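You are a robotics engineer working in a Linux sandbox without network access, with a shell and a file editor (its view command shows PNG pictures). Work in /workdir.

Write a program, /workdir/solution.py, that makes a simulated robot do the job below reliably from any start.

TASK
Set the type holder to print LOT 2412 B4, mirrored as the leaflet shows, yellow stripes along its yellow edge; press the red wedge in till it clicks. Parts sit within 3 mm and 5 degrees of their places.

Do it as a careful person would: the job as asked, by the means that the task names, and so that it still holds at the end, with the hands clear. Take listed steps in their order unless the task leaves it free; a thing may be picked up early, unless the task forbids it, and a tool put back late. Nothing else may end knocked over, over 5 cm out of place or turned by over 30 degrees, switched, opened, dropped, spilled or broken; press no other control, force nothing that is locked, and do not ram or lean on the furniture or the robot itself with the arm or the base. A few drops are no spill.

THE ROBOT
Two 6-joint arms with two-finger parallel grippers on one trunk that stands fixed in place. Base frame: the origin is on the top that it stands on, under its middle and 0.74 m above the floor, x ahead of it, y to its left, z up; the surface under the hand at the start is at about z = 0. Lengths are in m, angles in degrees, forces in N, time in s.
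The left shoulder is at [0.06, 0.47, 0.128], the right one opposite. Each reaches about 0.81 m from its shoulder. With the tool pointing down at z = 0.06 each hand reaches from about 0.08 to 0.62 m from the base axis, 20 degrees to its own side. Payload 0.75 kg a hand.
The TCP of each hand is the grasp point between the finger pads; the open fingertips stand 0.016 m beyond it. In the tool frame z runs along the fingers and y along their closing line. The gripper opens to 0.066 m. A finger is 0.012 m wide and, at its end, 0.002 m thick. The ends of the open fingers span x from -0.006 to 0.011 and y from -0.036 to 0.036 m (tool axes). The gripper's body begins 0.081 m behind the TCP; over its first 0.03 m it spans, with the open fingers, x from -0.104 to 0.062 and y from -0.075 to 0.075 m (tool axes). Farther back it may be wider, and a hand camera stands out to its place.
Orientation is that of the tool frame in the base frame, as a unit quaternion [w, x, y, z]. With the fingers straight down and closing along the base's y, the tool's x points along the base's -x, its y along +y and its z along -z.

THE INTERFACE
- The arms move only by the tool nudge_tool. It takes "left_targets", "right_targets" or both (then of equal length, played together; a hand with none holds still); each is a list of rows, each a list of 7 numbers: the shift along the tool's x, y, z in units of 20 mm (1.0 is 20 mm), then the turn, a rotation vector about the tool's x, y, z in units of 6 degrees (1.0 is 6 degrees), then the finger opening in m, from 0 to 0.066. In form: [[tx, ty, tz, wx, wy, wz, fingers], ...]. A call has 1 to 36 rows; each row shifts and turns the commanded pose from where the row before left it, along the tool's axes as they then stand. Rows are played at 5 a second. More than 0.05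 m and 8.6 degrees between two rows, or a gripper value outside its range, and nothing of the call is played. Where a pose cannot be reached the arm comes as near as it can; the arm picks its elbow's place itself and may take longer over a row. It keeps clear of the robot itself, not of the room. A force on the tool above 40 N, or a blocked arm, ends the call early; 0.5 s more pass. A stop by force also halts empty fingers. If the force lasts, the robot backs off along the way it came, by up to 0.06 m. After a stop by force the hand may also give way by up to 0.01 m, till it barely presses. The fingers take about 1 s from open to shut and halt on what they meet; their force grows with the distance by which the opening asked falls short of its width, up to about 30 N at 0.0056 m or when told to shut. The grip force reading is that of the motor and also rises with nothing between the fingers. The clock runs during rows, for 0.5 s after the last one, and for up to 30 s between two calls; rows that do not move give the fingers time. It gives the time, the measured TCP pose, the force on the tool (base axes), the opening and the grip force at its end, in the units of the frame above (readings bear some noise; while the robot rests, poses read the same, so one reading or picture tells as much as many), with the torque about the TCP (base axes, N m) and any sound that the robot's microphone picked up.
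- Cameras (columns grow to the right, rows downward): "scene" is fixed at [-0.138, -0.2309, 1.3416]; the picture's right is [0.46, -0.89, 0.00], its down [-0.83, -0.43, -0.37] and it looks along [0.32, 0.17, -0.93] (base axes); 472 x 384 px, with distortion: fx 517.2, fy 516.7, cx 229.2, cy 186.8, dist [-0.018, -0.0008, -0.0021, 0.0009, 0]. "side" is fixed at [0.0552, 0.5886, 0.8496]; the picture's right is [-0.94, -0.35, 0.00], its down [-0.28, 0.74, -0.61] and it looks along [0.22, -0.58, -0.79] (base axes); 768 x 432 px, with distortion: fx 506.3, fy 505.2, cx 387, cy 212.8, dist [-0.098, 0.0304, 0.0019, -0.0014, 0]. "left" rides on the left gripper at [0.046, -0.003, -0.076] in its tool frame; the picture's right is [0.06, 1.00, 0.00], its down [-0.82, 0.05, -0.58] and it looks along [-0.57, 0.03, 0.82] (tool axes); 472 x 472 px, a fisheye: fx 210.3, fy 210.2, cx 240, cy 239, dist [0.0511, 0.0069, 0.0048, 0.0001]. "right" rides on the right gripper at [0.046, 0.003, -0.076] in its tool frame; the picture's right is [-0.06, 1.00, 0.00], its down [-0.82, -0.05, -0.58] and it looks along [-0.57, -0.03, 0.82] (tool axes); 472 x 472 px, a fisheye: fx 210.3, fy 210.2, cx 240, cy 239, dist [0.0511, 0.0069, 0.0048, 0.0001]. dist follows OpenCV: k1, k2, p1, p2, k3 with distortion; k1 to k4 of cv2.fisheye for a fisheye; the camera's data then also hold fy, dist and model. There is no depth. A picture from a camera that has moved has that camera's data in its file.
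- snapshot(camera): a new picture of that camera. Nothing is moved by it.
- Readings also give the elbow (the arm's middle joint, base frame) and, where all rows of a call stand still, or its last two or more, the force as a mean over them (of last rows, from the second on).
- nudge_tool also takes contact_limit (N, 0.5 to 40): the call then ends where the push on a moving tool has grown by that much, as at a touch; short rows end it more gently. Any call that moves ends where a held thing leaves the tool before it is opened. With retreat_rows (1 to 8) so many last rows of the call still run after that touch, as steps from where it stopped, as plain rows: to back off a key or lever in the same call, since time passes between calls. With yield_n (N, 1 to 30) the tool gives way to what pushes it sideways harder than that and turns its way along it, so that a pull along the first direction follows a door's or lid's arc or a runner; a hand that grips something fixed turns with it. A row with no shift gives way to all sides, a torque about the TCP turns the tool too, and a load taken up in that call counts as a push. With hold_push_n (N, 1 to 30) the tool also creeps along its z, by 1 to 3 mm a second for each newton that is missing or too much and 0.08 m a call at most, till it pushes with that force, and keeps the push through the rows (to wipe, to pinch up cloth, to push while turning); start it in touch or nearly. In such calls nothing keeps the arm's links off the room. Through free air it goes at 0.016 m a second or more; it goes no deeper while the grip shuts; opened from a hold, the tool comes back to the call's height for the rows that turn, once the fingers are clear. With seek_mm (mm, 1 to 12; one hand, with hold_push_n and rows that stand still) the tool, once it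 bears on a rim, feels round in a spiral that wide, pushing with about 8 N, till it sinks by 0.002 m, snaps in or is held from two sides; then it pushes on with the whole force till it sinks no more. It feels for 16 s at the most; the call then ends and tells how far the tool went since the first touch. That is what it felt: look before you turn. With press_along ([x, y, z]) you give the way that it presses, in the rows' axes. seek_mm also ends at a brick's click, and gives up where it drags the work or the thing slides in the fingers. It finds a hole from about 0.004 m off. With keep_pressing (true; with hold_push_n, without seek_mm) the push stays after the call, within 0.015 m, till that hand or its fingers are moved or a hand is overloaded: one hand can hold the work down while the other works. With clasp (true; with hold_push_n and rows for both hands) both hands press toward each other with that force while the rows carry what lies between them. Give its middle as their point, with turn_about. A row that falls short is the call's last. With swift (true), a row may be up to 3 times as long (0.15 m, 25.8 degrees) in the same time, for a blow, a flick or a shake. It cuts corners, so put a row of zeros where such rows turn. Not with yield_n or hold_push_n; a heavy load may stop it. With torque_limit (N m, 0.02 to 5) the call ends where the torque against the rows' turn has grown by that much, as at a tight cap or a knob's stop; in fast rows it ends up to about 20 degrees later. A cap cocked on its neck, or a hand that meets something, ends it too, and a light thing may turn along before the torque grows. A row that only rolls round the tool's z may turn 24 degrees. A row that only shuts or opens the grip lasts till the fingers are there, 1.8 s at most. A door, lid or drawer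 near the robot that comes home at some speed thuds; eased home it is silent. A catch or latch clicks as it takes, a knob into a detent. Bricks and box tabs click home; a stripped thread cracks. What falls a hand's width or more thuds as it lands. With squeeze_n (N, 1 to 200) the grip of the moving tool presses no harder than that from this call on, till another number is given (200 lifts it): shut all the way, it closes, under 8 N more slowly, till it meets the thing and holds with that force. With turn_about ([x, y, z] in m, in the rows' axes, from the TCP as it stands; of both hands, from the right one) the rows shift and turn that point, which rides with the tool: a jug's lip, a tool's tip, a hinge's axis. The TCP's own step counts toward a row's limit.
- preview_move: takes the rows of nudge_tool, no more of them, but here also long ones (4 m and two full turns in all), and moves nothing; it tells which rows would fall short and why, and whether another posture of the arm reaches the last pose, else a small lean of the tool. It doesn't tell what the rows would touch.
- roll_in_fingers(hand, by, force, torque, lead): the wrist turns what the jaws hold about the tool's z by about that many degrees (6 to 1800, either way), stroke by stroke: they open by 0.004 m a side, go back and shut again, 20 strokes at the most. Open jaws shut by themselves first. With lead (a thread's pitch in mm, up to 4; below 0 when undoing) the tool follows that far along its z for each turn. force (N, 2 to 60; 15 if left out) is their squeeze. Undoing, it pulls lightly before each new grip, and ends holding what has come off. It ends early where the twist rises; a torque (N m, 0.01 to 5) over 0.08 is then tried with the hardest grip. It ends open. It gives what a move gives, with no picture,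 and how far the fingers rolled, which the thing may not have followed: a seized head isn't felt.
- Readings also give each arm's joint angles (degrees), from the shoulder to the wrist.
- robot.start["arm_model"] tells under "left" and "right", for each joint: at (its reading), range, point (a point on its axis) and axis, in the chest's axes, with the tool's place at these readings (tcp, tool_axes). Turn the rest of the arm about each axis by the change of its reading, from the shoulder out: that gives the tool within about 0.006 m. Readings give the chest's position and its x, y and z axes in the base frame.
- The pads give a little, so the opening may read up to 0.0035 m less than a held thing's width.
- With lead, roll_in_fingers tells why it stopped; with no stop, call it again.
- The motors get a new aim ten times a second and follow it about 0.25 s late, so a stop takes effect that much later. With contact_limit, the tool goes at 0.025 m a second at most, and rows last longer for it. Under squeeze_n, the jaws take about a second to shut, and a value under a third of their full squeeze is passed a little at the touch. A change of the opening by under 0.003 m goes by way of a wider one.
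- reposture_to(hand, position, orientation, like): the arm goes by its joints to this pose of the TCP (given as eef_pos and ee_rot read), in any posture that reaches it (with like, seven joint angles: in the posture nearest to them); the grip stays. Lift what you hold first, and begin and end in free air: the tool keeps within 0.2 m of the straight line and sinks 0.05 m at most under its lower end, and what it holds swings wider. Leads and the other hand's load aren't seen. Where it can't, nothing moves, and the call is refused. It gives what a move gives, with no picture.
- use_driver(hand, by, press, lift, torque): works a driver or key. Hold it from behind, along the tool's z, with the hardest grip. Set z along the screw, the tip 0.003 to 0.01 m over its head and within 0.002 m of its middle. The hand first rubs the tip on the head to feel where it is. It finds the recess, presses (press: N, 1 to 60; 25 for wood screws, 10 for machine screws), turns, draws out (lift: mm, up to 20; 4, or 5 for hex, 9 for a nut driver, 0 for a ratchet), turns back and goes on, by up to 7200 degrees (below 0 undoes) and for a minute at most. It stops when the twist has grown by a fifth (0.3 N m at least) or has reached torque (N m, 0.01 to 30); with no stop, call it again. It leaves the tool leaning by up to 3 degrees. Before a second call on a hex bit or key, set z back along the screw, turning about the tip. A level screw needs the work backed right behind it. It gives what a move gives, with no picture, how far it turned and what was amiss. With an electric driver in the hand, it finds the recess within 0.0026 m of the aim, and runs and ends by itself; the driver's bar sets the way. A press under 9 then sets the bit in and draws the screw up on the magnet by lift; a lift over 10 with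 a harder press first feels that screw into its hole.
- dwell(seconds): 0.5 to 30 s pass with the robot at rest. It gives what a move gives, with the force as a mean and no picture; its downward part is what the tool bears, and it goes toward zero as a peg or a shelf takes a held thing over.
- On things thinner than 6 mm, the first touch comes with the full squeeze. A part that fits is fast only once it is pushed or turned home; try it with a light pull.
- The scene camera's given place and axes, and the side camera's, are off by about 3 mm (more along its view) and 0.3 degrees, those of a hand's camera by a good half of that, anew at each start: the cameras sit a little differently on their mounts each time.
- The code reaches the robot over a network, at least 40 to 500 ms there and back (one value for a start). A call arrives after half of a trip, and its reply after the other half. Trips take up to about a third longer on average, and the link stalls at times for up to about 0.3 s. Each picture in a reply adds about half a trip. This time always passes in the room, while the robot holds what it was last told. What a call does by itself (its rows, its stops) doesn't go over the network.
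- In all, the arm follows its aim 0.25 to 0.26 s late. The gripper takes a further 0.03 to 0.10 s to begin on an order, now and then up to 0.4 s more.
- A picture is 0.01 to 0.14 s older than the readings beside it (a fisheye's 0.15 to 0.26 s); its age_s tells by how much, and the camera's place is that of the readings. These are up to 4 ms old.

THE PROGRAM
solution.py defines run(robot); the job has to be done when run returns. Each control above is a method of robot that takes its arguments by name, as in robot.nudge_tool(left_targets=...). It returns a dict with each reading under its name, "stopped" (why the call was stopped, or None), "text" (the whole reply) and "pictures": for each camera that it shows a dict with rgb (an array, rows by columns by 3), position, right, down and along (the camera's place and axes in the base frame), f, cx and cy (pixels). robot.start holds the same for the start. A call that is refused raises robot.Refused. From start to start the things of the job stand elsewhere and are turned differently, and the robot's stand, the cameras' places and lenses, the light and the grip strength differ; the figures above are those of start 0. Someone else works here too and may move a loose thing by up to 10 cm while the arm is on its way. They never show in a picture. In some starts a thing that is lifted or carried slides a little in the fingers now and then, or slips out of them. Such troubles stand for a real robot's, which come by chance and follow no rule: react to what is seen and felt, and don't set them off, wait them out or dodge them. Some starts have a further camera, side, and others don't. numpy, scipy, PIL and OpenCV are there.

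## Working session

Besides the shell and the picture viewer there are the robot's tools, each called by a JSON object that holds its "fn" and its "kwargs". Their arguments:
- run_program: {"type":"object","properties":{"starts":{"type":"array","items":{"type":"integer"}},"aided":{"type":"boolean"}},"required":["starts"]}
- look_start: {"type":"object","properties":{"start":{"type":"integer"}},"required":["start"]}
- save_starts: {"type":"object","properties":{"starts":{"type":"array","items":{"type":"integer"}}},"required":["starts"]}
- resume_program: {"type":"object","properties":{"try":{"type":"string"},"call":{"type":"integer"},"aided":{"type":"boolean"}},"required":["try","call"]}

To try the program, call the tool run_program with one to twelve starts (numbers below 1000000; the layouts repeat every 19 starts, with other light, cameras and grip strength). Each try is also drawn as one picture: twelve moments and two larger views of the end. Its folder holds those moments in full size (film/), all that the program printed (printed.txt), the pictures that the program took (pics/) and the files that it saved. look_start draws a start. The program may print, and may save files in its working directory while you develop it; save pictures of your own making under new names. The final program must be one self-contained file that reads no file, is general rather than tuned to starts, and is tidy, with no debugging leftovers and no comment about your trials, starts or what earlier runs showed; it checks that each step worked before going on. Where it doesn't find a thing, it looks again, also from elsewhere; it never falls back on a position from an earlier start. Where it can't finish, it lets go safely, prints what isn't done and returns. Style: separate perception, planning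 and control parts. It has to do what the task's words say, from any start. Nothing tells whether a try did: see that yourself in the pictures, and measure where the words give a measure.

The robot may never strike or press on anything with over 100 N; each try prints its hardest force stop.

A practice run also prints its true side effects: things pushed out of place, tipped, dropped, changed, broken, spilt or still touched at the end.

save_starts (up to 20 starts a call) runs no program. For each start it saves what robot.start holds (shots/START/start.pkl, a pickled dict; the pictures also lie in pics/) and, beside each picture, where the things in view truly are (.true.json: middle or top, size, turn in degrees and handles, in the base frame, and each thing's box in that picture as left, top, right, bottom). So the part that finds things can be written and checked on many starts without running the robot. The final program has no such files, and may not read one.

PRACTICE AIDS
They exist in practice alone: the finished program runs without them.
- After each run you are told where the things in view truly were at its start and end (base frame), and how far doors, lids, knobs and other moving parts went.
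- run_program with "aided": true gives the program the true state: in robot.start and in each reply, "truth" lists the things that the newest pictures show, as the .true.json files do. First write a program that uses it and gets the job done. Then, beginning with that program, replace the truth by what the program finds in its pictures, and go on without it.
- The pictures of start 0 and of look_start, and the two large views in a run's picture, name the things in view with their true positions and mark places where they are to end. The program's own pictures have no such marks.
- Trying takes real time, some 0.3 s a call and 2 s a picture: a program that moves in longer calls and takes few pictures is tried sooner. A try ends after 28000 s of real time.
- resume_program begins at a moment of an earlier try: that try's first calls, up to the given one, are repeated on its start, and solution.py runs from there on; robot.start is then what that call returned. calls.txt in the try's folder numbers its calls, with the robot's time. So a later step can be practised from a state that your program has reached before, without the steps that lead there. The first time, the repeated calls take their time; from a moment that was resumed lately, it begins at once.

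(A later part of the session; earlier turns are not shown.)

```bash
cd /workdir && cat src/e_find.py
```

```text
# ---------------------------------------------------------------- perception: finding things

TABLE = span((-60, -640, -1000), (640, 640, 1000))
SIGHT = 0.33


def blobs(view, screens):
    """Places that are darker, yellower or redder than the ground round them, with the kinds that could lie there."""
    cell = 2.5 * MM
    tints, known, points = view.flatten(np.r_[view.eye[:2], 0.012], 130, cell, screens)
    rays = points - view.eye
    distance = np.linalg.norm(rays, axis=-1)
    known &= (distance < SIGHT) & (-rays[..., 2] > 0.6 * distance) & TABLE.holds(points)
    if known.sum() < 200:
        return []
    light = brightness(tints)
    cues = np.dstack([np.log(light / 25) / 2.5, 0.2 + 0.6 * tints[..., 1:] / light[..., None]])
    cues[~known] = np.median(cues[known], 0)
    ground = cv2.medianBlur(np.clip(cues * 255, 0, 255).astype(np.uint8), 25) / np.float32(255)
    lighter, yellower, redder = np.moveaxis((cues - ground) * np.float32([2.5, 1 / 0.6, 1 / 0.6]) * known[..., None], -1, 0)
    dark = cv2.morphologyEx(np.clip(-lighter, 0, 0.8), cv2.MORPH_CLOSE, np.ones((5, 5)))
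    odd = np.dstack([(dark + np.clip(lighter, 0, 0.4)) / 0.15,
                     (np.clip(yellower, 0, 0.5) + 0.3 * np.clip(lighter, 0, 0.3)) / 0.07, np.clip(redder, 0, 0.8) / 0.15])
    odd = cv2.GaussianBlur(odd, (0, 0), 2.2) - cv2.GaussianBlur(odd, (0, 0), 8) * 0.7
    most = odd.max(-1)
    known &= -rays[..., 2] > 0.7 * distance
    rows, columns = np.nonzero((most == cv2.dilate(most, np.ones((13, 13)))) & (most > 1) & known)
    order = np.argsort(-most[rows, columns])[:30]
    return [(points[row, column], [kind for kind, cue in zip(FORMS, odd[row, column]) if cue > 0.6])
            for row, column in zip(rows[order], columns[order])]


def placing_doubt(view, point, across=6 * MM, height=2.5 * MM):
    """How far a thing that rests near this point may be off its guessed pose."""
    shift, angle = view.doubt
    height = np.linalg.norm([height, shift, angle * np.linalg.norm((point - view.eye)[:2])])
    return np.array([across, across, height, angle + 0.3 * DEG, angle + 0.3 * DEG, 12 * DEG])


def mottle(face):
    """How many times brighter a face's light parts are than its dark ones."""
    dark, light = np.percentile(face[:, 0], [15, 90])
    return light / dark


def identify(view, sighting, screens):
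    """Checks a fitted form's colours and reads its glyph. Sets its merit, which is zero for a false find."""
    form = sighting.form
    faces, ground = face_colours(view, form, sighting.pose)
    if 2 not in faces or len(ground) < 3 or sighting.shown < 0.6 or sighting.support < 0.4:
        return
    light, yellow, red = np.array([np.median(face, 0) for face in faces.values()]).T
    ground = np.percentile(ground, 65, 0)
    even = mottle(faces[2]) < (1.8 if form.rest == "end" else 1.35)
    if form.kind == "wedge":
        genuine = even and (red > np.maximum(yellow, ground[RED] + 0.15)).all()
    elif form.kind == "space":
        golden = (yellow > ground[YELLOW] + 0.12) & (yellow > 1.3 * red)
        glaring = light > 1.1 * ground[0]
        genuine = even and (golden | glaring).all() and (golden.any() or sighting.weakest > 0.6) and sighting.weakest > 0.3
    elif form.directed:
        face = sighting.pose @ frame(None, 2 * form.middle)
        reading = read_face(view, face, screens=screens)
        genuine = reading is not None and reading[0].max() > 0.7 and striped(view, face)
        sighting.reading = reading[0] if genuine else None
    else:
        genuine = even and light[-1] < 0.75 * ground[0] and yellow[-1] < max(0.12, ground[YELLOW] - 0.05) and sighting.weakest > 0.2
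        slant = unit(view.eye - form.box(sighting.pose).pose[:3, 3]) @ sighting.pose[:3, 0]
        if form.rest != "down" and 0 in faces and abs(slant) > 0.45:
            sighting.faced = True
            if (mottle(faces[0]) > 1.45) != (slant > 0):
                sighting.turn_round()
    if genuine:
        sighting.merit = sighting.support + 0.08 * (form.rest == "upright")
        sighting.merit += 0 if sighting.reading is None else sighting.reading.max() - 0.6


def striped(view, face):
    """Whether a type's face is yellower at its foot than at its head."""
    points = np.array([[(x, y, 0) for x in (-4, 0, 4)] for y in (STRIPE_Y, 3, 9)]) * MM
    tints = view.sample(view.pixels(apply(face, points)))
    yellow = (tints[..., YELLOW] / brightness(tints)).mean(1)
    return yellow[0] > yellow[1:].mean() + 0.04


def confirm(view, form, guess, screens):
    """The piece of this form that the picture shows near a guessed pose, or None."""
    sighting = fit_edges(view, form, guess, placing_doubt(view, guess[:3, 3]), screens=screens)
    if sighting is not None:
        identify(view, sighting, screens)
    return sighting if sighting is not None and sighting.merit > 0 else None


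def examine(view, point, kinds, screens=(), level=1 * MM):
    """The piece of one of these kinds that best explains the picture at a point, or None."""
    foot = view.eye + (point - view.eye) * (view.eye[2] - level - 0.011) / (view.eye[2] - point[2])
    foot[2] = level
    found = []
    for score, guess in coarse_faces(view, foot, 17 * MM) if "type" in kinds else ():
        found.append(confirm(view, FORMS["type"][0], guess, screens) if score > 0.5 else None)
    if not any(sighting and sighting.reading.max() > 0.85 for sighting in found):
        forms = [form for kind in kinds for form in FORMS[kind]]
        guesses = sorted(zip(coarse_poses(view, forms, foot, 12 * MM, 1.25 * MM, screens), forms), key=lambda item: -item[0][0])
        for rank, ((score, guess), form) in enumerate(guesses):
            if score > 0.3 and (rank < 3 or form.rest == "upright"):
                found += [confirm(view, form, guess @ flat_frame(0, 0, 0, yaw), screens) for yaw in (0, np.pi)[:1 + form.directed]]
    best = max(filter(None, found), key=lambda item: item.merit, default=None)
    return best if best and best.shown > 0.85 else None


def find_pieces(view, screens=(), tracked=()):
    """All loose pieces that the picture shows, given some that were found where they were expected."""
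    settled = [sighting.form.box(sighting.pose) for sighting in tracked if sighting.merit > 0.95]
    found = [examine(view, point, kinds, screens) for point, kinds in blobs(view, screens)
             if not any(box.hides(view.eye, point, 5 * MM) for box in settled)]
    kept = []
    for sighting in sorted(filter(None, found + list(tracked)), key=lambda item: -item.merit):
        if all(apart(sighting.pose, other.pose) > 0.016 for other in kept):
            kept.append(sighting)
    return kept


def plainly_shown(view, box, screens):
    """Whether a piece in this box could hardly be overlooked."""
    ray = box.pose[:3, 3] - view.eye
    distance = np.linalg.norm(ray)
    return distance < 0.29 and -ray[2] > 0.75 * distance and view.shows(box.corners(), None, screens).all()


def find_load(view, form, seen, mount):
    """The piece between the fingers, which may have slid or swung from where it was last seen; or None."""
    tool = view.pose @ inverse(mount)
    seat = mount @ seen
    doubt = np.r_[np.abs(seat[:3, :3].T) @ [2.5 * MM, 1.5 * MM, 2.5 * MM], np.abs(seat[:3, :3].T) @ [0.5 * DEG, 6 * DEG, 1 * DEG]]
    best = None
    for drop, swing in itertools.product((0, 4 * MM, 8 * MM), (0, -15 * DEG, 15 * DEG)):
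        guess = tool @ frame(turn(Y * swing), PAD + Z * drop) @ moved(seat, -PAD)
        sighting = fit_edges(view, form, guess, doubt, (5, 4, 3, 2, 1.5, 1.5))
        if sighting and (best is None or sighting.support > best.support + 0.05):
            best = sighting
        if best and best.support > 0.6:
            break
    return best if best and best.support > 0.35 else None


def check_slot(view, label, pose, screens):
    """Whether the named piece stands upright near this pose in the holder (None if hidden), and its shift along the row."""
    form = FORMS.get(label, FORMS["type"])[0]
    face = pose @ frame(None, 2 * form.middle)
    top = apply(face, np.array(list(itertools.product((-0.2, 0, 0.2), (-0.3, 0, 0.3), [0]))) * form.size)
    ray = view.eye - face[:3, 3]
    if ray[2] < 0.65 * np.linalg.norm(ray) or not view.shows(top, None, screens).all():
        return None, 0
    if form.kind == "type":
        reading = read_face(view, face, (3.5, 1))
        if reading is None:
            return None, 0
        glyph = GLYPHS.index(label)
        score, shift = reading[0][glyph], reading[1][glyph]
        right = score > max(0.7, reading[0].max() - 0.03) and striped(view, face @ frame(None, shift))
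        return right, shift[0] * right
    tints = view.sample(view.pixels(top))
    yellow, red = np.median(tints[:, 1:] / brightness(tints)[:, None], 0)
    return (red > 0.5 if form.kind == "wedge" else yellow > 0.12 or np.median(brightness(tints)) > 230), 0


def holder_boxes(pose):
    return [span((-103, -26.5, 0), (103, 26.5, 22)).placed(pose), span((-10, 26, 0), (10, 102, 22)).placed(pose)]


def coarse_holder(view, screens):
    """The pose at which a bluish block with a yellow stripe and a dark handle best matches the picture."""
    cell = 4 * MM
    tints, known, points = view.flatten(np.r_[view.eye[:2], 0.022], 150, cell / 2, screens)
    known &= TABLE.holds(points)
    if known.sum() < 1000:
        return None
    light = brightness(tints)
    yellow = tints[..., YELLOW] / light
    cues = [np.clip((np.median(yellow[known]) - yellow) / 0.12, -0.5, 1), np.clip(np.log(np.median(light[known]) / light), 0, 0.6),
            np.clip(cv2.morphologyEx(yellow, cv2.MORPH_TOPHAT, np.ones((5, 5))) / 0.2, 0, 1)]
    cues = [cv2.blur(np.float32(cue * known), (2, 2))[::2, ::2] for cue in cues]
    grid = np.dstack(np.meshgrid(*[np.arange(-31, 32) * cell / MM] * 2))
    parts = (100, -19, 26), (116, -40, 40), (8, 45, 100), (26, 45, 100), (88, -25, -17.5), (88, -34, -8)
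    best = -np.inf, None
    for yaw in np.arange(72) * 5 * DEG:
        x, y = np.moveaxis(grid @ turn(Z * yaw)[:2, :2], -1, 0)
        masks = [np.float32((np.abs(x) < half) & (y > near) & (y < far)) for half, near, far in parts]
        score = sum(cv2.filter2D(cue, -1, inner / inner.sum() - (outer - inner) / (outer - inner).sum(), borderType=cv2.BORDER_CONSTANT)
                    for cue, inner, outer in zip(cues, masks[::2], masks[1::2]))
        if score.max() > best[0]:
            row, column = np.unravel_index(score.argmax(), score.shape)
            best = score.max(), flat_frame(*points[2 * row, 2 * column, :2], 0, yaw)
    return best[1] if best[0] > 0.55 else None


def fit_holder(view, guess, off, contents):
    """The holder as fitted from a guess that is `off` (m) at the most, or None."""
    doubt = placing_doubt(view, guess[:3, 3], off, 0.3 * MM)
    doubt[5] = off / 0.1
    first = np.clip((off + view.doubt[0]) * view.focal[0] / np.linalg.norm(view.eye - guess[:3, 3] - 2 * HOLDER.middle), 3, 12)
    sighting = fit_edges(view, HOLDER, guess, doubt, np.round(2 * np.geomspace(first, 1.5, 7)) / 2, contents(guess))
    return sighting if sighting and sighting.support > 0.45 and sighting.marked > 0.45 and sighting.weakest > 0.15 else None


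def find_holder(view, expected, contents):
    """The holder where it is expected, or else wherever the picture shows it; or None. `contents` gives the boxes in it."""
    for off in () if expected is None else (2.5 * MM, 7 * MM):
        sighting = fit_holder(view, expected, off, contents)
        if sighting is not None:
            return sighting
    guess = coarse_holder(view, ())
    sighting = None if guess is None else fit_holder(view, guess, 7 * MM, contents)
    return sighting if sighting and sighting.shown > 0.5 else None


def leaflet_boxes(pose):
    """The leaning board, and the stand behind it."""
    return [span((-210, 0, -4), (210, 303, 0)).placed(pose @ LEAFLET_FACE), span((-200, 90, 0), (200, 195, 150)).placed(pose)]


def find_leaflet(views, around, back, steps):
    """Score and pose (middle of its foot) of the leaflet, searched for up to `back` before and behind a pose."""
    def ink(light, known):
        mean = cv2.GaussianBlur(light * known, (0, 0), 3) / (cv2.GaussianBlur(known, (0, 0), 3) + 1e-3)
        return np.tanh((mean - light) / (0.25 * mean + 1e-3)) * known

    cell = 7.5 * MM
    pattern = cv2.resize(1 - 0.18 * LEAFLET_PRINT, None, fx=2, fy=2)
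    pattern = ink(pattern, np.ones_like(pattern))
    aside = int(2.5 * back / cell)
    grid = np.stack(np.meshgrid(np.arange(-27.5 - aside, 28 + aside), np.arange(39.5, 0, -1), [0.0]), -1)[:, :, 0] * cell
    best = 0, None
    for y, yaw in itertools.product(np.linspace(-back, back, steps[0]), np.linspace(-2, 2, steps[1]) * back):
        pose = around @ flat_frame(0, y, 0, yaw)
        points = apply(pose @ LEAFLET_FACE, grid)
        strip = 0
        for view in views:
            pixels = view.pixels(points)
            strip = strip + ink(brightness(view.sample(pixels)), np.float32(view.shows(points, pixels)))
        score = cv2.matchTemplate(strip, pattern, cv2.TM_CCORR_NORMED)[0]
        if score.max() > best[0]:
            best = score.max(), pose @ frame(None, X * (score.argmax() - aside) * cell)
    return best


def find_trays(views, screens):
    """Boxes round the large patches that are more orange than the table."""
    cell, middle = 3 * MM, np.array([0.29, 0, 0.008])
    total, count = 0, 1e-6
    for view in views:
        tints, known, points = view.flatten(middle, 190, cell, screens)
        distance = np.linalg.norm(points - view.eye, axis=-1)
        known &= TABLE.holds(points) & (distance < 0.5)
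        if known.any():
            orange = tints[..., 1:].sum(-1) / brightness(tints)
            weight = known / distance ** 3
            total, count = total + weight * (orange - np.percentile(orange[known], 35)), count + weight
    orange = np.float32(total / count)
    mask = np.uint8(orange > max(0.05, 0.45 * np.percentile(orange[count > 1], 96)))
    mask = cv2.morphologyEx(cv2.morphologyEx(mask, cv2.MORPH_CLOSE, np.ones((3, 3))), cv2.MORPH_OPEN, np.ones((7, 7)))
    trays = []
    for contour in cv2.findContours(mask, cv2.RETR_EXTERNAL, cv2.CHAIN_APPROX_SIMPLE)[0]:
        centre, size, angle = cv2.minAreaRect(contour)
        if min(size) * cell > 0.08:
            pose = flat_frame(*middle[:2] + (np.array(centre) - 190) * cell, 0.005, angle * DEG)
            trays.append(Box(pose, np.r_[(np.array(size) + 1) * cell / 2, 0.005]))
    return trays
```

```bash
cd /workdir && cat src/f_map.py src/g_world.py
```

```text
# ---------------------------------------------------------------- perception: map and calibration

LEVEL = [0, 1, 2, 5]


@dataclass(eq=False)
class Thing:
    """Something that rests level. `pose` is the mean of all pictures, `latest` what the newest one says."""
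    form: Form
    pose: np.ndarray
    anchor: np.ndarray
    doubt: np.ndarray
    latest: np.ndarray
    reading: np.ndarray = None
    clarity: float = 0.0
    view: View = None
    misses: int = 0
    inspections: int = 0

    @classmethod
    def at(cls, sighting, level, leeway):
        """A thing as first sighted, whose foot is within about `leeway` of a level."""
        pose = flat_frame(*sighting.pose[:2, 3], level, heading(sighting.pose[:3, 0]))
        return cls(sighting.form, pose, pose, np.array([0.1, 0.1, leeway, 1]), pose)

    def note(self, sighting, view):
        """Counts a sighting in. Near pictures weigh far more in the reading of the glyph."""
        self.view, self.misses, self.clarity = view, 0, max(self.clarity, sighting.merit / sighting.distance)
        if sighting.reading is not None:
            weighted = sighting.reading * (0.2 / sighting.distance) ** 4
            self.reading = weighted if self.reading is None else self.reading + weighted

    @property
    def label(self):
        if self.form.kind != "type":
            return self.form.kind
        return None if self.reading is None else GLYPHS[self.reading.argmax()]

    @property
    def box(self):
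        return self.form.box(self.latest)


@dataclass(eq=False)
class Look:
    """A hand camera's picture in the calibration. `slip` is what the arm's model leaves unexplained."""
    model: Kinematics
    joints: np.ndarray
    slip: np.ndarray = field(default_factory=lambda: np.zeros(6))
    ties: list = field(default_factory=list)

    def camera(self):
        return stepped(self.model.camera(self.joints)[0], self.slip)


class Calibration:
    """Finds the arms' errors and the things' places that best agree with all pictures."""

    SLIP = spread(0.4, 0.12)

    def __init__(self, models):
        self.looks = []
        self.index = {model: np.arange(18) + 18 * k for k, model in enumerate(models)}
        self.models = models
        self.covariance = np.diag(np.tile(Kinematics.ERROR_SPREAD, len(models)) ** 2)

    def doubt(self, look):
        """Deviation of the camera's place and of its angle, as the model tells them."""
        slope, index = look.model.camera(look.joints)[1], self.index[look.model]
        variance = np.diag(slope @ self.covariance[np.ix_(index, index)] @ slope.T + self.SLIP)
        return np.sqrt(variance[:3].mean()), np.sqrt(variance[3:].mean())

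    @staticmethod
    def noise(sighting):
        floor = spread(0.15, 0.1) if sighting.form is HOLDER else spread(0.2 + 1.5 * sighting.distance, 1)
        return np.linalg.inv(sighting.weight) + floor

    def agrees(self, look, thing, sighting):
        """Whether a sighting can be of this thing, unmoved."""
        if thing not in self.index:
            return True
        camera, slope = look.model.camera(look.joints)
        relative = inverse(camera) @ thing.pose
        miss, lever = difference(sighting.seen, relative), -step_map(relative)
        rows, index = np.hstack([lever @ slope, np.eye(6)[:, LEVEL]]), np.r_[self.index[look.model], self.index[thing]]
        scatter = rows @ self.covariance[np.ix_(index, index)] @ rows.T + lever @ self.SLIP @ lever.T + self.noise(sighting)
        scatter += spread(0.6, 0.5) if thing.form is HOLDER else spread(1.2, 2.5)
        return miss @ np.linalg.solve(scatter, miss) < 25

    def tie(self, look, thing, sighting):
        if not look.ties:
            self.looks = self.looks[:30] + self.looks[30:][-60:] + [look]
        look.ties.append([thing, sighting.seen, np.linalg.inv(self.noise(sighting)), True])

    def solve(self, rounds):
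        things = list(dict.fromkeys(tie[0] for look in self.looks for tie in look.ties))
        self.index, size = {model: self.index[model] for model in self.models}, 18 * len(self.models)
        for items, count in (things, 4), (self.looks, 6):
            self.index.update({item: size + count * k + np.arange(count) for k, item in enumerate(items)})
            size += count * len(items)
        for _ in range(rounds):
            matrix, pull = self.equations(things, size)
            step = -np.linalg.solve(matrix, pull)
            for model in self.models:
                model.errors = model.errors + step[self.index[model]]
            for look in self.looks:
                look.slip = look.slip + step[self.index[look]]
            for thing in things:
                thing.pose = stepped(thing.pose, np.eye(6)[:, LEVEL] @ step[self.index[thing]])
        self.covariance = np.linalg.inv(matrix)

    def equations(self, things, size):
        """Normal equations. A tie counts less the worse it fits, but in full the first time."""
        matrix, pull = np.zeros((size, size)), np.zeros(size)
        priors = [(model, model.errors, Kinematics.ERROR_SPREAD ** 2) for model in self.models]
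        priors += [(look, look.slip, np.diag(self.SLIP)) for look in self.looks]
        priors += [(thing, difference(thing.anchor, thing.pose)[LEVEL], thing.doubt ** 2) for thing in things]
        for item, miss, variance in priors:
            matrix[self.index[item], self.index[item]] = 1 / variance
            pull[self.index[item]] = miss / variance
        for look in self.looks:
            camera, slope = look.model.camera(look.joints)
            back, slope = inverse(stepped(camera, look.slip)), np.hstack([slope, np.eye(6)])
            for tie in look.ties:
                thing, seen, weight, fresh = tie
                relative = back @ thing.pose
                miss = difference(seen, relative)
                weight, tie[3] = weight if fresh else weight / (1 + miss @ weight @ miss / 12), False
                rows = np.hstack([-step_map(relative) @ slope, np.eye(6)[:, LEVEL]])
                index = np.concatenate([self.index[look.model], self.index[look], self.index[thing]])
                matrix[index[:, None], index] += rows.T @ weight @ rows
                pull[index] += rows.T @ weight @ miss
        return matrix, pull


def levelled(sighting, camera, near):
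    """The pose at the height of `near` and without tilt that best agrees with a sighting."""
    free = [0, 1, 5]
    miss = difference(camera @ sighting.seen, near)
    matrix = sighting.weight[np.ix_(free, free)] + np.diag(1 / np.array([0.7 * MM, 0.7 * MM, 1 * DEG]) ** 2)
    x, y, yaw = -np.linalg.solve(matrix, (sighting.weight @ miss)[free])
    return near @ flat_frame(x, y, 0, yaw)


# ---------------------------------------------------------------- perception: the state of the table

ROW = ["L", "O", "T", "space", "2", "4", "1", "2", "space", "B", "4", "wedge"]
WIDTHS = np.array([10 if label == "space" else 16 for label in ROW]) * MM
SLOTS = 91 * MM - np.cumsum(WIDTHS) + WIDTHS / 2
FLOOR, RIM = 14 * MM, 22 * MM

POLE = [span((-20, -20, 0), (20, 20, 900))] + [span((-45, -19, 0), (45, 19, 60)).placed(flat_frame(0, 0, 0, k * np.pi / 4)) for k in range(4)]
ARM_FEET = [span((60 - half, y - half, 0), (60 + half, y + half, top)) for y in (-470, 470) for half, top in ((92, 12), (50, 170))]
WALL = span((695, -900, 0), (900, 900, 900))
CORNERS = [span((x, 290 * side, 0), (900, 900 * side, top)) for x, top in ((565, 90), (600, 140)) for side in (-1, 1)]
GROUND = [span((x, -700, 0), (900, 700, top)) for x, top in ((572, 90), (605, 140), (690, 900))]
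GROUND = np.array([(x, y, 0.01) for x in np.arange(0, 0.57, 0.02) for y in np.arange(-0.56, 0.57, 0.02)])


def upright_form(label):
    return FORMS.get(label, FORMS["type"])[0]


@dataclass(eq=False)
class Load:
    """A piece in the fingers. `seen` is its pose to the hand's camera."""
    thing: Thing
    seen: np.ndarray
    visible: bool = False


class World:
    """What the pictures tell of the table, the holder and the row that stands in it."""

    def __init__(self, start, models):
        self.calibration = Calibration(models)
        scene = start["pictures"]["scene"]
        self.leaflet_score, self.leaflet = find_leaflet([View(scene, camera_frame(scene))], flat_frame(0.47, 0, 0, -90 * DEG), 0.12, (37, 9))
        self.holder, self.pieces, self.trays, self.views = None, [], [], []
        self.row = []
        self.unseen = np.ones(len(GROUND))

    def fixtures(self):
        return leaflet_boxes(self.leaflet @ frame(None, -8 * MM * Y)) + POLE + ARM_FEET + [WALL]

    def row_boxes(self, holder):
        return [upright_form(label).box(holder @ frame(None, (x, 0, FLOOR))) for label, x in zip(ROW, self.row)]

    def holder_boxes(self):
        return [] if self.holder is None else holder_boxes(self.holder.latest) + self.row_boxes(self.holder.latest)

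    def free_end(self):
        """Where the free part of the channel begins."""
        count = len(self.row)
        return min(SLOTS[count] + WIDTHS[count] / 2, self.row[-1] - WIDTHS[count - 1] / 2 if count else np.inf)

    def labelled(self, label):
        return [thing for thing in self.pieces if thing.label == label]

    def missing(self):
        wanted = ROW[len(self.row):]
        return [label for k, label in enumerate(wanted) if wanted[:k + 1].count(label) > len(self.labelled(label))]

    def suspect(self, point, radius=0.14):
        """Marks the ground round a point as the first to be searched."""
        self.unseen = np.maximum(self.unseen, 10 * (np.linalg.norm((GROUND - point)[:, :2], axis=1) < radius))

    def forget(self, thing):
        self.pieces.remove(thing)
        self.suspect(thing.latest[:3, 3])

    def loosen_holder(self):
        """Allows for the holder having shifted a little."""
        pose = self.holder.latest
        self.holder = Thing(HOLDER, pose, pose, np.array([3 * MM, 3 * MM, 0.05 * MM, 2 * DEG]), pose)

    def take_in(self, model, joints, width, load, picture):
        """Adds a hand camera's picture to the map and the calibration, and returns it as a view."""
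        look = Look(model, joints)
        view = View(picture, look.camera(), self.calibration.doubt(look), model.camera_mount(), width)
        view.screens = self.fixtures()
        if load is not None:
            sighting = find_load(view, load.thing.form, load.seen, model.camera_mount())
            load.visible = sighting is not None
            load.seen = inverse(view.pose) @ sighting.pose if sighting else load.seen
            view.load = load.thing.form.box(load.seen)
        for note in self.note_holder, self.note_pieces:
            sightings = note(look, view)
            for thing, sighting in sightings:
                self.calibration.tie(look, thing, sighting)
            if sightings:
                self.calibration.solve(2 if view.doubt[1] < 0.5 * DEG else 4)
                view.pose, view.doubt = look.camera(), self.calibration.doubt(look)
                for thing in self.pieces + [self.holder] * (self.holder is not None):
                    thing.latest = thing.pose
                for thing, sighting in sightings:
                    thing.latest = levelled(sighting, view.pose, thing.pose)
            if note == self.note_holder:
                holder = sightings
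        for thing, sighting in holder:
            thing.latest = levelled(sighting, view.pose, thing.pose)
        model.mend = view.pose @ inverse(model.camera(joints)[0])
        self.note_ground(view)
        return view

    def note_holder(self, look, view):
        known = self.holder is not None and self.holder.misses == 0
        if known:
            points = apply(self.holder.latest, HOLDER.points)
            shown = np.mean(view.shows(points) & (np.linalg.norm(points - view.eye, axis=1) < 0.4))
            if shown < 0.3:
                return []
        expected = None if self.holder is None else self.holder.latest
        sighting = find_holder(view, expected, self.row_boxes)
        if sighting is None:
            if known and shown > 0.45:
                self.holder.misses += 1
            return []
        if self.holder is None or not self.calibration.agrees(look, self.holder, sighting) or apart(expected, sighting.pose) > 0.012:
            self.holder = Thing.at(sighting, 0, 0.05 * MM)
        self.holder.misses, self.holder.view = 0, view
        return [(self.holder, sighting)]

    def note_pieces(self, look, view):
        screens = self.holder_boxes()
        plain = [thing for thing in self.pieces if plainly_shown(view, thing.box, screens)]
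        tracked = [confirm(view, thing.form, thing.latest, screens) for thing in self.pieces
                   if np.linalg.norm(thing.latest[:3, 3] - view.eye) < SIGHT and view.shows(thing.box.corners()).mean() > 0.6]
        pairs = []
        for sighting in find_pieces(view, screens, list(filter(None, tracked))):
            thing = min(self.pieces, key=lambda thing: apart(thing.latest, sighting.pose), default=None)
            if thing is None or apart(thing.latest, sighting.pose) > 0.016 + view.doubt[0]:
                thing = None
            elif not self.same(look, thing, sighting):
                if thing not in plain and sighting.merit / sighting.distance < 0.8 * thing.clarity or thing in dict(pairs):
                    continue
                self.pieces.remove(thing)
                thing = None
            if thing is None:
                thing = Thing.at(sighting, 2 * MM, 2.5 * MM)
                self.pieces.append(thing)
            thing.note(sighting, view)
            pairs.append((thing, sighting))
        for thing in plain:
            if thing.view is not view and thing in self.pieces:
                thing.misses += 1 + (np.linalg.norm(thing.latest[:3, 3] - view.eye) < 0.19)
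                if thing.misses > 1:
                    self.forget(thing)
        return pairs

    def same(self, look, thing, sighting):
        """Whether a sighting shows this thing as it stood. Turns the sighting round to match where its ends look alike."""
        if sighting.form is not thing.form:
            return False
        if sighting.reading is None and sighting.pose[:3, 0] @ thing.latest[:3, 0] < 0:
            sighting.turn_round()
        return sighting.pose[:3, 0] @ thing.latest[:3, 0] > 0.9 and self.calibration.agrees(look, thing, sighting)

    def note_ground(self, view):
        rays = GROUND - view.eye
        distance = np.linalg.norm(rays, axis=1)
        framed = np.all([view.frames(GROUND + 0.02 * way) for way in (X, -X, Y, -Y)], 0)
        self.unseen[framed & view.shows(GROUND) & (distance < 0.31) & (-rays[:, 2] > 0.7 * distance)] = 0
        self.unseen[np.any([box.holds(GROUND, 5 * MM) for box in self.fixtures()], 0)] = 0
        self.views = self.views[-24:] + [view]

    def note_furniture(self):
        """Finds the trays and the leaflet in the pictures so far, from their corrected poses."""
        views = [view for view in self.views if view.doubt[1] < 0.6 * DEG]
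        if views:
            self.trays = find_trays(views, self.holder_boxes())
            for view in views:
                view.screens = POLE
            score, pose = find_leaflet(views, self.leaflet, *((0.02, (13, 5)) if self.leaflet_score > 0.3 else (0.12, (37, 9))))
            if score > 0.3:
                self.leaflet_score, self.leaflet = score, pose

    def read_row(self, view):
        """Updates the places of the row's pieces. Tells for each whether it stands right, or None if it does not show."""
        holder = self.holder.latest
        boxes, verdicts = self.row_boxes(holder), []
        for index, (label, x) in enumerate(zip(ROW, self.row)):
            screens = boxes[:index] + boxes[index + 1:]
            verdict, shift = check_slot(view, label, holder @ frame(None, (x, 0, FLOOR)), screens)
            self.row[index] = x + shift
            verdicts.append(verdict)
        return verdicts
```

```bash
cd /workdir && cat src/h_plan.py src/i_arm.py
```

```text
# ---------------------------------------------------------------- planning

DOWN = np.diag([-1.0, 1.0, -1.0])
TRAVEL = 0.085
SIDE_GAP = 4 * MM
TABLE_TOP = span((-300, -900, -100), (900, 900, 0))
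HAND_BODY = [span((-108, -79, -115), (66, 79, -77)), span((-139, -39, -165), (-60, 39, -107)),
             span((-58, -58, -240), (58, 58, -111)), span((22, -24, -100), (74, 24, -66))]
FINGER = [((-1.5, 0, 12), (9, 4, 15.5)), ((-3.5, 0, 7), (10, 6.5, 12)), ((-7, 0, -2), (11, 10.5, 7)),
          ((-13, 0, -18), (13, 18, -2)), ((-21, 0, -40), (16, 28, -18)), ((-32, 0, -81), (22, 43, -40))]


def hand_boxes(opening):
    aside = Y * opening / 2 / MM
    return HAND_BODY + [span((low + aside) * (1, side, 1), (high + aside) * (1, side, 1)) for low, high in FINGER for side in (-1, 1)]


def raised(pose):
    return moved(pose, Z * max(TRAVEL - pose[2, 3], 0))


@dataclass
class Grip:
    """The tool's pose in a piece's frame, the finger opening before it shuts, and how awkward it is."""
    tool: np.ndarray
    width: float
    opening: float
    cost: float


def grip_on(form, yaw, pitch, aside=0.0, spare=14 * MM):
    """A grip from above, closing along the form's y at yaw 0. A positive pitch leans the hand along the turned x."""
    tips = {"type": 11, "space": 10, "wedge": 14}[form.kind] * MM if form.rest == "upright" else max(3.5 * MM, form.size[2] / 2 - 4 * MM)
    pad = np.array([aside, 0, tips + 3.5 * MM * np.cos(pitch) + 5 * MM * abs(np.sin(pitch))])
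    rotation = turn(Z * yaw) @ turn(Y * pitch) @ DOWN
    width = abs(rotation[:, 1] @ form.size) + 0.4 * MM
    return Grip(frame(rotation, pad - rotation @ PAD), width, width + spare, abs(pitch) / (12 * DEG) + (spare < 12 * MM))


@dataclass
class Transfer:
    """One pick and place. `goal` is the piece's pose on the table, or with `slotted` its turn in the holder."""
    model: Kinematics
    thing: Thing
    grip: Grip
    goal: np.ndarray
    slotted: bool
    cost: float


def cheapest(options, cost=lambda option: option.cost):
    best = min(options, key=cost, default=None)
    return best if best is not None and cost(best) < np.inf else None


class Planner:
    """Chooses grips, places, viewpoints and routes that keep the arm clear of everything known."""

    def __init__(self, world, models):
        self.world, self.models, self.failures = world, models, []

    def obstacles(self, without=None, holder=True):
        rims = [Box(tray.pose @ frame(None, sign * axis * (tray.half - 3 * MM)), np.where(axis, 4 * MM, tray.half))
                for tray in self.world.trays for axis in (X, Y) for sign in (-1, 1)]
        pieces = [thing.box for thing in self.world.pieces if thing is not without]
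        fixtures = [Box(box.pose, box.half + 4 * MM) for box in self.world.fixtures()]
        return [TABLE_TOP] + fixtures + rims + pieces + (self.world.holder_boxes() if holder else [])

    @staticmethod
    def clearance(model, joints, boxes, obstacles):
        """The least gap between the obstacles and the forearm or the boxes that ride on the tool."""
        pose = model.pose(joints)
        elbow, wrist = model.elbow(joints), apply(pose, -model.HAND * Z)
        along = unit(wrist - elbow)
        level = unit(np.cross(Z, along))
        forearm = Box(frame(np.array([along, level, np.cross(along, level)]).T, (elbow + wrist) / 2), np.array([0.15, 0.04, 0.04]))
        return gaps([box.placed(pose) for box in boxes] + [forearm], obstacles).min()

    def stance(self, model, pose, opening, obstacles):
        """The cost of going straight down to a tool pose; infinite where that cannot be done."""
        high = model.joints_for(raised(pose))
        low = None if high is None else model.joints_for(pose)
        if low is None or np.abs(high - low).max() > 35 * DEG:
            return np.inf
        gap = self.clearance(model, low, hand_boxes(opening), obstacles)
        if gap < 1 * MM:
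            return np.inf
        intrusion = max(0, -self.clearance(model, low, hand_boxes(opening), CORNERS)) if pose[0, 3] > 0.4 else 0
        stretch = np.linalg.norm(apply(raised(pose), -model.HAND * Z) - model.shoulder)
        failed = sum(failed is model and np.abs(low - joints).max() < 8 * DEG for failed, joints in self.failures)
        tight = max(0, 6 - gap / MM) / 2 + intrusion / (4 * MM)
        return tight + max(0, stretch - 0.575) / 0.012 + 2 * (abs(low[5]) > 163 * DEG) + 4 * failed

    def slot_pose(self, turned, gap=0.0, height=FLOOR):
        """Pose of the next piece in the holder, a gap away from the row."""
        x = self.world.free_end() - WIDTHS[len(self.world.row)] / 2 - gap
        return self.world.holder.latest @ frame(None, (x, 0, height)) @ turned

    def slot_grips(self, form):
        """The ways of holding a piece in which an arm can set it into the next slot: (cost, model, grip, turn)."""
        obstacles, options = self.obstacles(holder=False), []
        for model, yaw, pitch in itertools.product(self.models, (0, np.pi), np.radians([0, -12, 12, -24, 24])):
            grip = grip_on(form, yaw, pitch, -2 * MM * (form.kind == "space"))
            cost = max(self.stance(model, self.slot_pose(IDENTITY, gap) @ grip.tool, grip.opening, obstacles) for gap in (0, SIDE_GAP))
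            for turned in (IDENTITY, flat_frame(0, 0, 0, np.pi))[:2 - form.directed] if cost < np.inf else ():
                held = replace(grip, tool=turned @ grip.tool)
                options.append((cost + grip.cost + 0.7 * (yaw == 0), model, held, turned))
        return sorted(options, key=lambda option: option[0])

    def direct(self, thing, pose, slot_grips):
        """The best way to take an upright piece from a pose straight to its slot, or None."""
        obstacles, best = self.obstacles(thing), None
        for cost, model, grip, turned in slot_grips:
            for narrowing in (0, 6 * MM) if best is None or cost < best.cost else ():
                total = cost + narrowing / (4 * MM) + self.stance(model, pose @ grip.tool, grip.opening - narrowing, obstacles)
                if total < (np.inf if best is None else best.cost):
                    best = Transfer(model, thing, replace(grip, opening=grip.opening - narrowing), turned, True, total)
        return best

    def picks(self, thing, pose, yaws, pitches):
        """The grips in which an arm can pick a piece up, best first: (cost, model, grip)."""
        obstacles, options = self.obstacles(thing), []
        for model, yaw, pitch, spare in itertools.product(self.models, yaws, pitches, (14 * MM, 8 * MM)):
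            grip = grip_on(thing.form, yaw, pitch, 0, spare)
            options.append((grip.cost + self.stance(model, pose @ grip.tool, grip.opening, obstacles), model, grip))
        return sorted((option for option in options if option[0] < np.inf), key=lambda option: option[0])

    def free_spots(self, thing, near):
        """Places on the bare table with room round them, the nearest to a point first."""
        spots = np.array([(x, y, 0) for x in np.arange(0.1, 0.46, 0.02) for y in np.arange(-0.4, 0.41, 0.02)])
        discs = [Box(frame(None, spot + 0.015 * Z), np.array([0.02, 0.02, 0.005])) for spot in spots]
        room = gaps(discs, self.obstacles(thing)[1:] + [Box(tray.pose, tray.half + 0.02 * Z) for tray in self.world.trays]).min(1)
        cost = np.linalg.norm((spots - near)[:, :2], axis=1) + 4 * np.maximum(0.035 - room, 0)
        cost += 0.15 * np.array([self.world.unseen[np.linalg.norm((GROUND - spot)[:, :2], axis=1) < 0.03].max() > 0 for spot in spots])
        chosen = []
        for index in np.argsort(cost):
            if room[index] > 0.012 and all(np.linalg.norm(spots[index] - spot) > 0.035 for spot in chosen):
                chosen.append(spots[index])
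        return chosen[:40]

    def set_down(self, thing, picks, near, sequel, tilt=IDENTITY):
        """The best way to put a piece on the table, tilted so, where the cost `sequel(pose)` of what follows is finite."""
        obstacles, best = self.obstacles(thing), None
        tilt = moved(tilt, -apply(tilt, thing.form.middle) * (1, 1, 0))
        tilt = moved(tilt, -Z * thing.form.box(tilt).corners()[:, 2].min())
        for rank, spot in enumerate(self.free_spots(thing, near) if picks else ()):
            if best is not None and (rank > 5 or best.cost < picks[0][0] + 0.3 * rank + 1):
                break
            for yaw in np.arange(12) * 30 * DEG:
                pose = flat_frame(*spot, yaw)
                ways = [Transfer(model, thing, grip, pose @ tilt, False, cost + self.stance(model, pose @ tilt @ grip.tool, grip.opening, obstacles))
                        for cost, model, grip in picks[:3]]
                way = cheapest(ways)
                if way is not None and (best is None or way.cost + 0.3 * rank < best.cost):
                    way.cost += 0.3 * rank + sequel(pose)
                    best = cheapest(filter(None, [best, way]))
        return best

    def rolls(self, thing, pose):
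        """The picks from which a lying piece can be tipped onto its next face, with the hand leaning to its top."""
        return [option for yaw in (0, np.pi) for option in self.picks(thing, pose, [yaw], np.radians([45, 34]) * np.cos(yaw))]

    def next_transfer(self, thing):
        """The next pick and place that brings a piece nearer to its slot, or None."""
        form, pose = thing.form, thing.latest
        slot_grips = self.slot_grips(FORMS[form.kind][0])
        if not slot_grips:
            return None
        middle = np.array([0.27, 0.08 * np.sign(slot_grips[0][1].shoulder[1]), 0])

        def slot_cost(spot):
            transfer = self.direct(thing, spot, slot_grips[:6])
            return np.inf if transfer is None else transfer.cost

        def roll_cost(spot):
            return min((cost for cost, _, _ in self.rolls(thing, spot)), default=np.inf)

        if form.rest == "upright":
            options, sequel = [self.direct(thing, pose, slot_grips)], slot_cost
        else:
            options, sequel = [], roll_cost
            for cost, model, grip in sorted(self.rolls(thing, pose), key=lambda option: option[0]):
                for angle in (79, 68) if not any(options) else ():
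                    near = (pose[:3, 3] + model.shoulder * (1, 1, 0) + 0.35 * unit(middle - model.shoulder * (1, 1, 0))) / 2
                    options.append(self.set_down(thing, [(cost + (79 - angle) / 5, model, grip)], near, lambda spot: 0, frame(turn(-Y * angle * DEG))))
        best = cheapest(filter(None, options))
        if best is None or best.cost > (4.5 if form.rest == "upright" else 9):
            picks = self.picks(thing, pose, np.arange(4) * np.pi / 2, np.radians([0, -12, 12, -24, 24, -34, 34, 44]))
            relay = self.set_down(thing, picks, middle, sequel)
            if relay is not None and (best is None or relay.cost + 2.5 < best.cost):
                return relay
        return best

    def viewpoint(self, models, point, aim, appeal=lambda camera: 0, boxes=hand_boxes(0.066)):
        """The model and joints that put a point at `aim` in the tool frame, from a side not yet looked from; or None."""
        obstacles, options = self.obstacles() + CORNERS, []
        for model, yaw, lean in itertools.product(models, np.arange(12) * 30 * DEG, np.radians([0, 14, 28])):
            rotation = turn(unit(np.cross(point - model.shoulder, Z)) * lean) @ turn(Z * yaw) @ DOWN
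            pose = frame(rotation, point - rotation @ aim)
            joints = model.joints_for(pose) if pose[2, 3] > TRAVEL - 0.01 else None
            if joints is not None:
                camera = pose @ model.mount
                steps = np.array([difference(view.pose, camera) for view in self.world.views] + [np.ones(6)])
                familiar = np.exp(-((steps / np.repeat([0.08, 50 * DEG], 3)) ** 2).sum(1)).sum()
                failed = sum(failed is model and np.abs(joints - other).max() < 8 * DEG for failed, other in self.failures)
                options.append((2 * familiar + lean + 0.25 * abs(joints[5]) + 4 * failed - appeal(camera), model, joints))
        for _, model, joints in sorted(options, key=lambda option: option[0]):
            if self.clearance(model, joints, boxes, obstacles) > 0.02:
                return model, joints
        return None

    def search_view(self, model, wanted):
        """Joints from which most of the wanted ground (weights) shows, and the point aimed at. The joints may be None."""
        weights = np.exp(-((GROUND[:, None] - GROUND[wanted > 0]) ** 2).sum(-1) / 0.12 ** 2) @ wanted[wanted > 0]
        point = GROUND[np.argmax(weights * (wanted > 0))]

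        def coverage(camera):
            x, y, z = apply(model.mount @ inverse(camera), GROUND).T - model.mount[:3, 3:]
            return 3 * wanted[(np.abs(x) < 0.4 * z) & (np.abs(y) < 0.75 * z)].sum() / weights.max()

        choice = self.viewpoint([model], point, np.array([0.046, 0, 0.15]), coverage)
        return choice and choice[1], point

    def parking(self, model):
        return model.joints_for(frame(DOWN, model.shoulder * (1, 1, 0) + (0.27, 0, 0.17)))

    def route(self, model, start, goal, boxes):
        """Joint angles to pass through on the way to a goal, or None."""
        obstacles, tucked = self.obstacles() + CORNERS, model.joints_for(frame(DOWN, model.shoulder * (1, 1, 0) + (0.29, 0, 0.12)))
        first, last = (np.r_[joints[0], tucked[1:5], joints[5]] for joints in (start, goal))
        middle = (start + goal + first + last) / 4
        needed = min([0.012] + [self.clearance(model, joints, boxes, obstacles) - 2 * MM for joints in (start, goal)])
        for stops in [], [middle], [(goal + last) / 2], [(start + first) / 2], [last], [first], [first, last]:
            legs = list(zip([start] + stops, stops + [goal]))
            samples = [a + (b - a) * share for a, b in legs for share in np.linspace(0, 1, int(np.abs(b - a).max() / (4 * DEG)) + 2)[1:]]
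            if all(self.clearance(model, joints, boxes, obstacles) >= needed for joints in samples):
                return stops + [goal]
        return None


# ---------------------------------------------------------------- control: one arm

class Arm:
    """Drives one arm in joint space and makes up for the way its soft joints trail their command."""

    LAG = np.array([0.12, 0.9, 0.42, 0.25, 0.22, 0.15]) * DEG
    STIFFNESS = np.array([150.0, 265.0, 250.0, 100.0, 100.0, 30.0])

    def __init__(self, robot, hand):
        self.robot, self.hand = robot, hand
        self.model = Kinematics(robot.start, hand)
        self.lag, self.bias, self.way = self.LAG.copy(), np.zeros(6), np.zeros(6)
        self.opening, self.clicks = 0.066, 0
        self.read(robot.start)
        self.command = self.joints.copy()

    def read(self, reply):
        w, x, y, z = reply[self.hand + "_ee_rot"]
        pose = frame(Rotation.from_quat([x, y, z, w]).as_matrix(), reply[self.hand + "_eef_pos"])
        coarse = np.radians(reply[self.hand + "_joint angles"])[[0, 1, 3, 4, 5, 6]]
        fine = self.model.nominal_joints(pose, coarse)
        self.joints = coarse if fine is None else fine
        self.width = reply[self.hand + "_width"]
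        self.force = np.array(reply[self.hand + "_ft_force"])
        self.clicks += "snap" in str(reply.get("heard"))
        self.reply = reply

    @property
    def pose(self):
        return self.model.pose(self.joints)

    def play(self, commands):
        """Sends commanded joint angles as rows. Returns whether all of them were played."""
        for first in range(0, len(commands), 36):
            part = commands[first:first + 36]
            poses = [self.model.nominal(joints) for joints in [self.command] + part]
            steps = [difference(a, b) for a, b in zip(poses, poses[1:])]
            rows = [(step[:3] / 0.02).tolist() + (step[3:] / (6 * DEG)).tolist() + [self.opening] for step in steps]
            self.read(self.robot.nudge_tool(**{self.hand + "_targets": rows}))
            self.command = part[-1]
            if self.reply["stopped"]:
                self.command, self.way = self.joints + self.bias, np.zeros(6)
                return False
        return True

    def between(self, start, end, stride):
        """Commands on the joint-space line from start to end, at most `stride` apart."""
        count = 1
        while True:
            commands = [start + (end - start) * (i / count) for i in range(count + 1)]
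            poses = [self.model.nominal(joints) for joints in commands]
            steps = np.array([difference(a, b) for a, b in zip(poses, poses[1:])])
            excess = max(np.linalg.norm(steps[:, :3], axis=1).max() / stride,
                         np.linalg.norm(steps[:, 3:], axis=1).max() / (8.3 * DEG))
            if excess <= 1:
                return commands[1:]
            count = max(count + 1, int(count * excess))

    def settle(self):
        """Puts half of the standing offset down to the command having drifted from its reckoning."""
        self.command, self.bias = self.command - self.bias / 2, self.bias / 2

    def follow(self, route, free=True, rest=1):
        """Moves through (joints, stride) legs. In free air, the end shows how far each joint trails."""
        commands, command, joints, before = [], self.command, self.joints, self.way.copy()
        start = joints
        for goal, stride in route:
            way = np.where(np.abs(goal - joints) > 0.06 * DEG, np.sign(goal - joints), 0)
            taken_up = command + np.abs(way) * (way - self.way) * self.lag
            end = np.where(way != 0, goal + self.bias + way * self.lag, command)
            if np.abs(taken_up - command).max() > 0.1 * DEG:
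                commands += self.between(command, taken_up, 0.045)
            commands += self.between(taken_up, end, stride)
            command, start, joints, self.way = end, joints, goal, np.where(way != 0, way, self.way)
        if not self.play(commands + [command] * rest):
            return False
        if free:
            surprise = np.where(way != 0, command - self.joints - self.bias - way * self.lag, 0)
            turned = (way * before < 0) & (np.abs(joints - start).max() < 12 * DEG) & (len(route) == 1)
            lag = np.clip(self.lag + 0.25 * turned * way * surprise, 0.4 * self.LAG, 1.8 * self.LAG)
            self.bias += surprise - way * (lag - self.lag)
            self.lag = lag
        return True

    def bear(self, force):
        """Changes the force that the tool puts on what it touches, without steering it aside."""
        change = self.model.jacobian(self.joints)[:3].T @ force / self.STIFFNESS
        end = self.command + change
        return self.play(self.between(self.command, end, 0.004) + [end])

    def set_fingers(self, opening, rows=1):
        self.opening = float(opening)
        return self.play([self.command] * rows)
```

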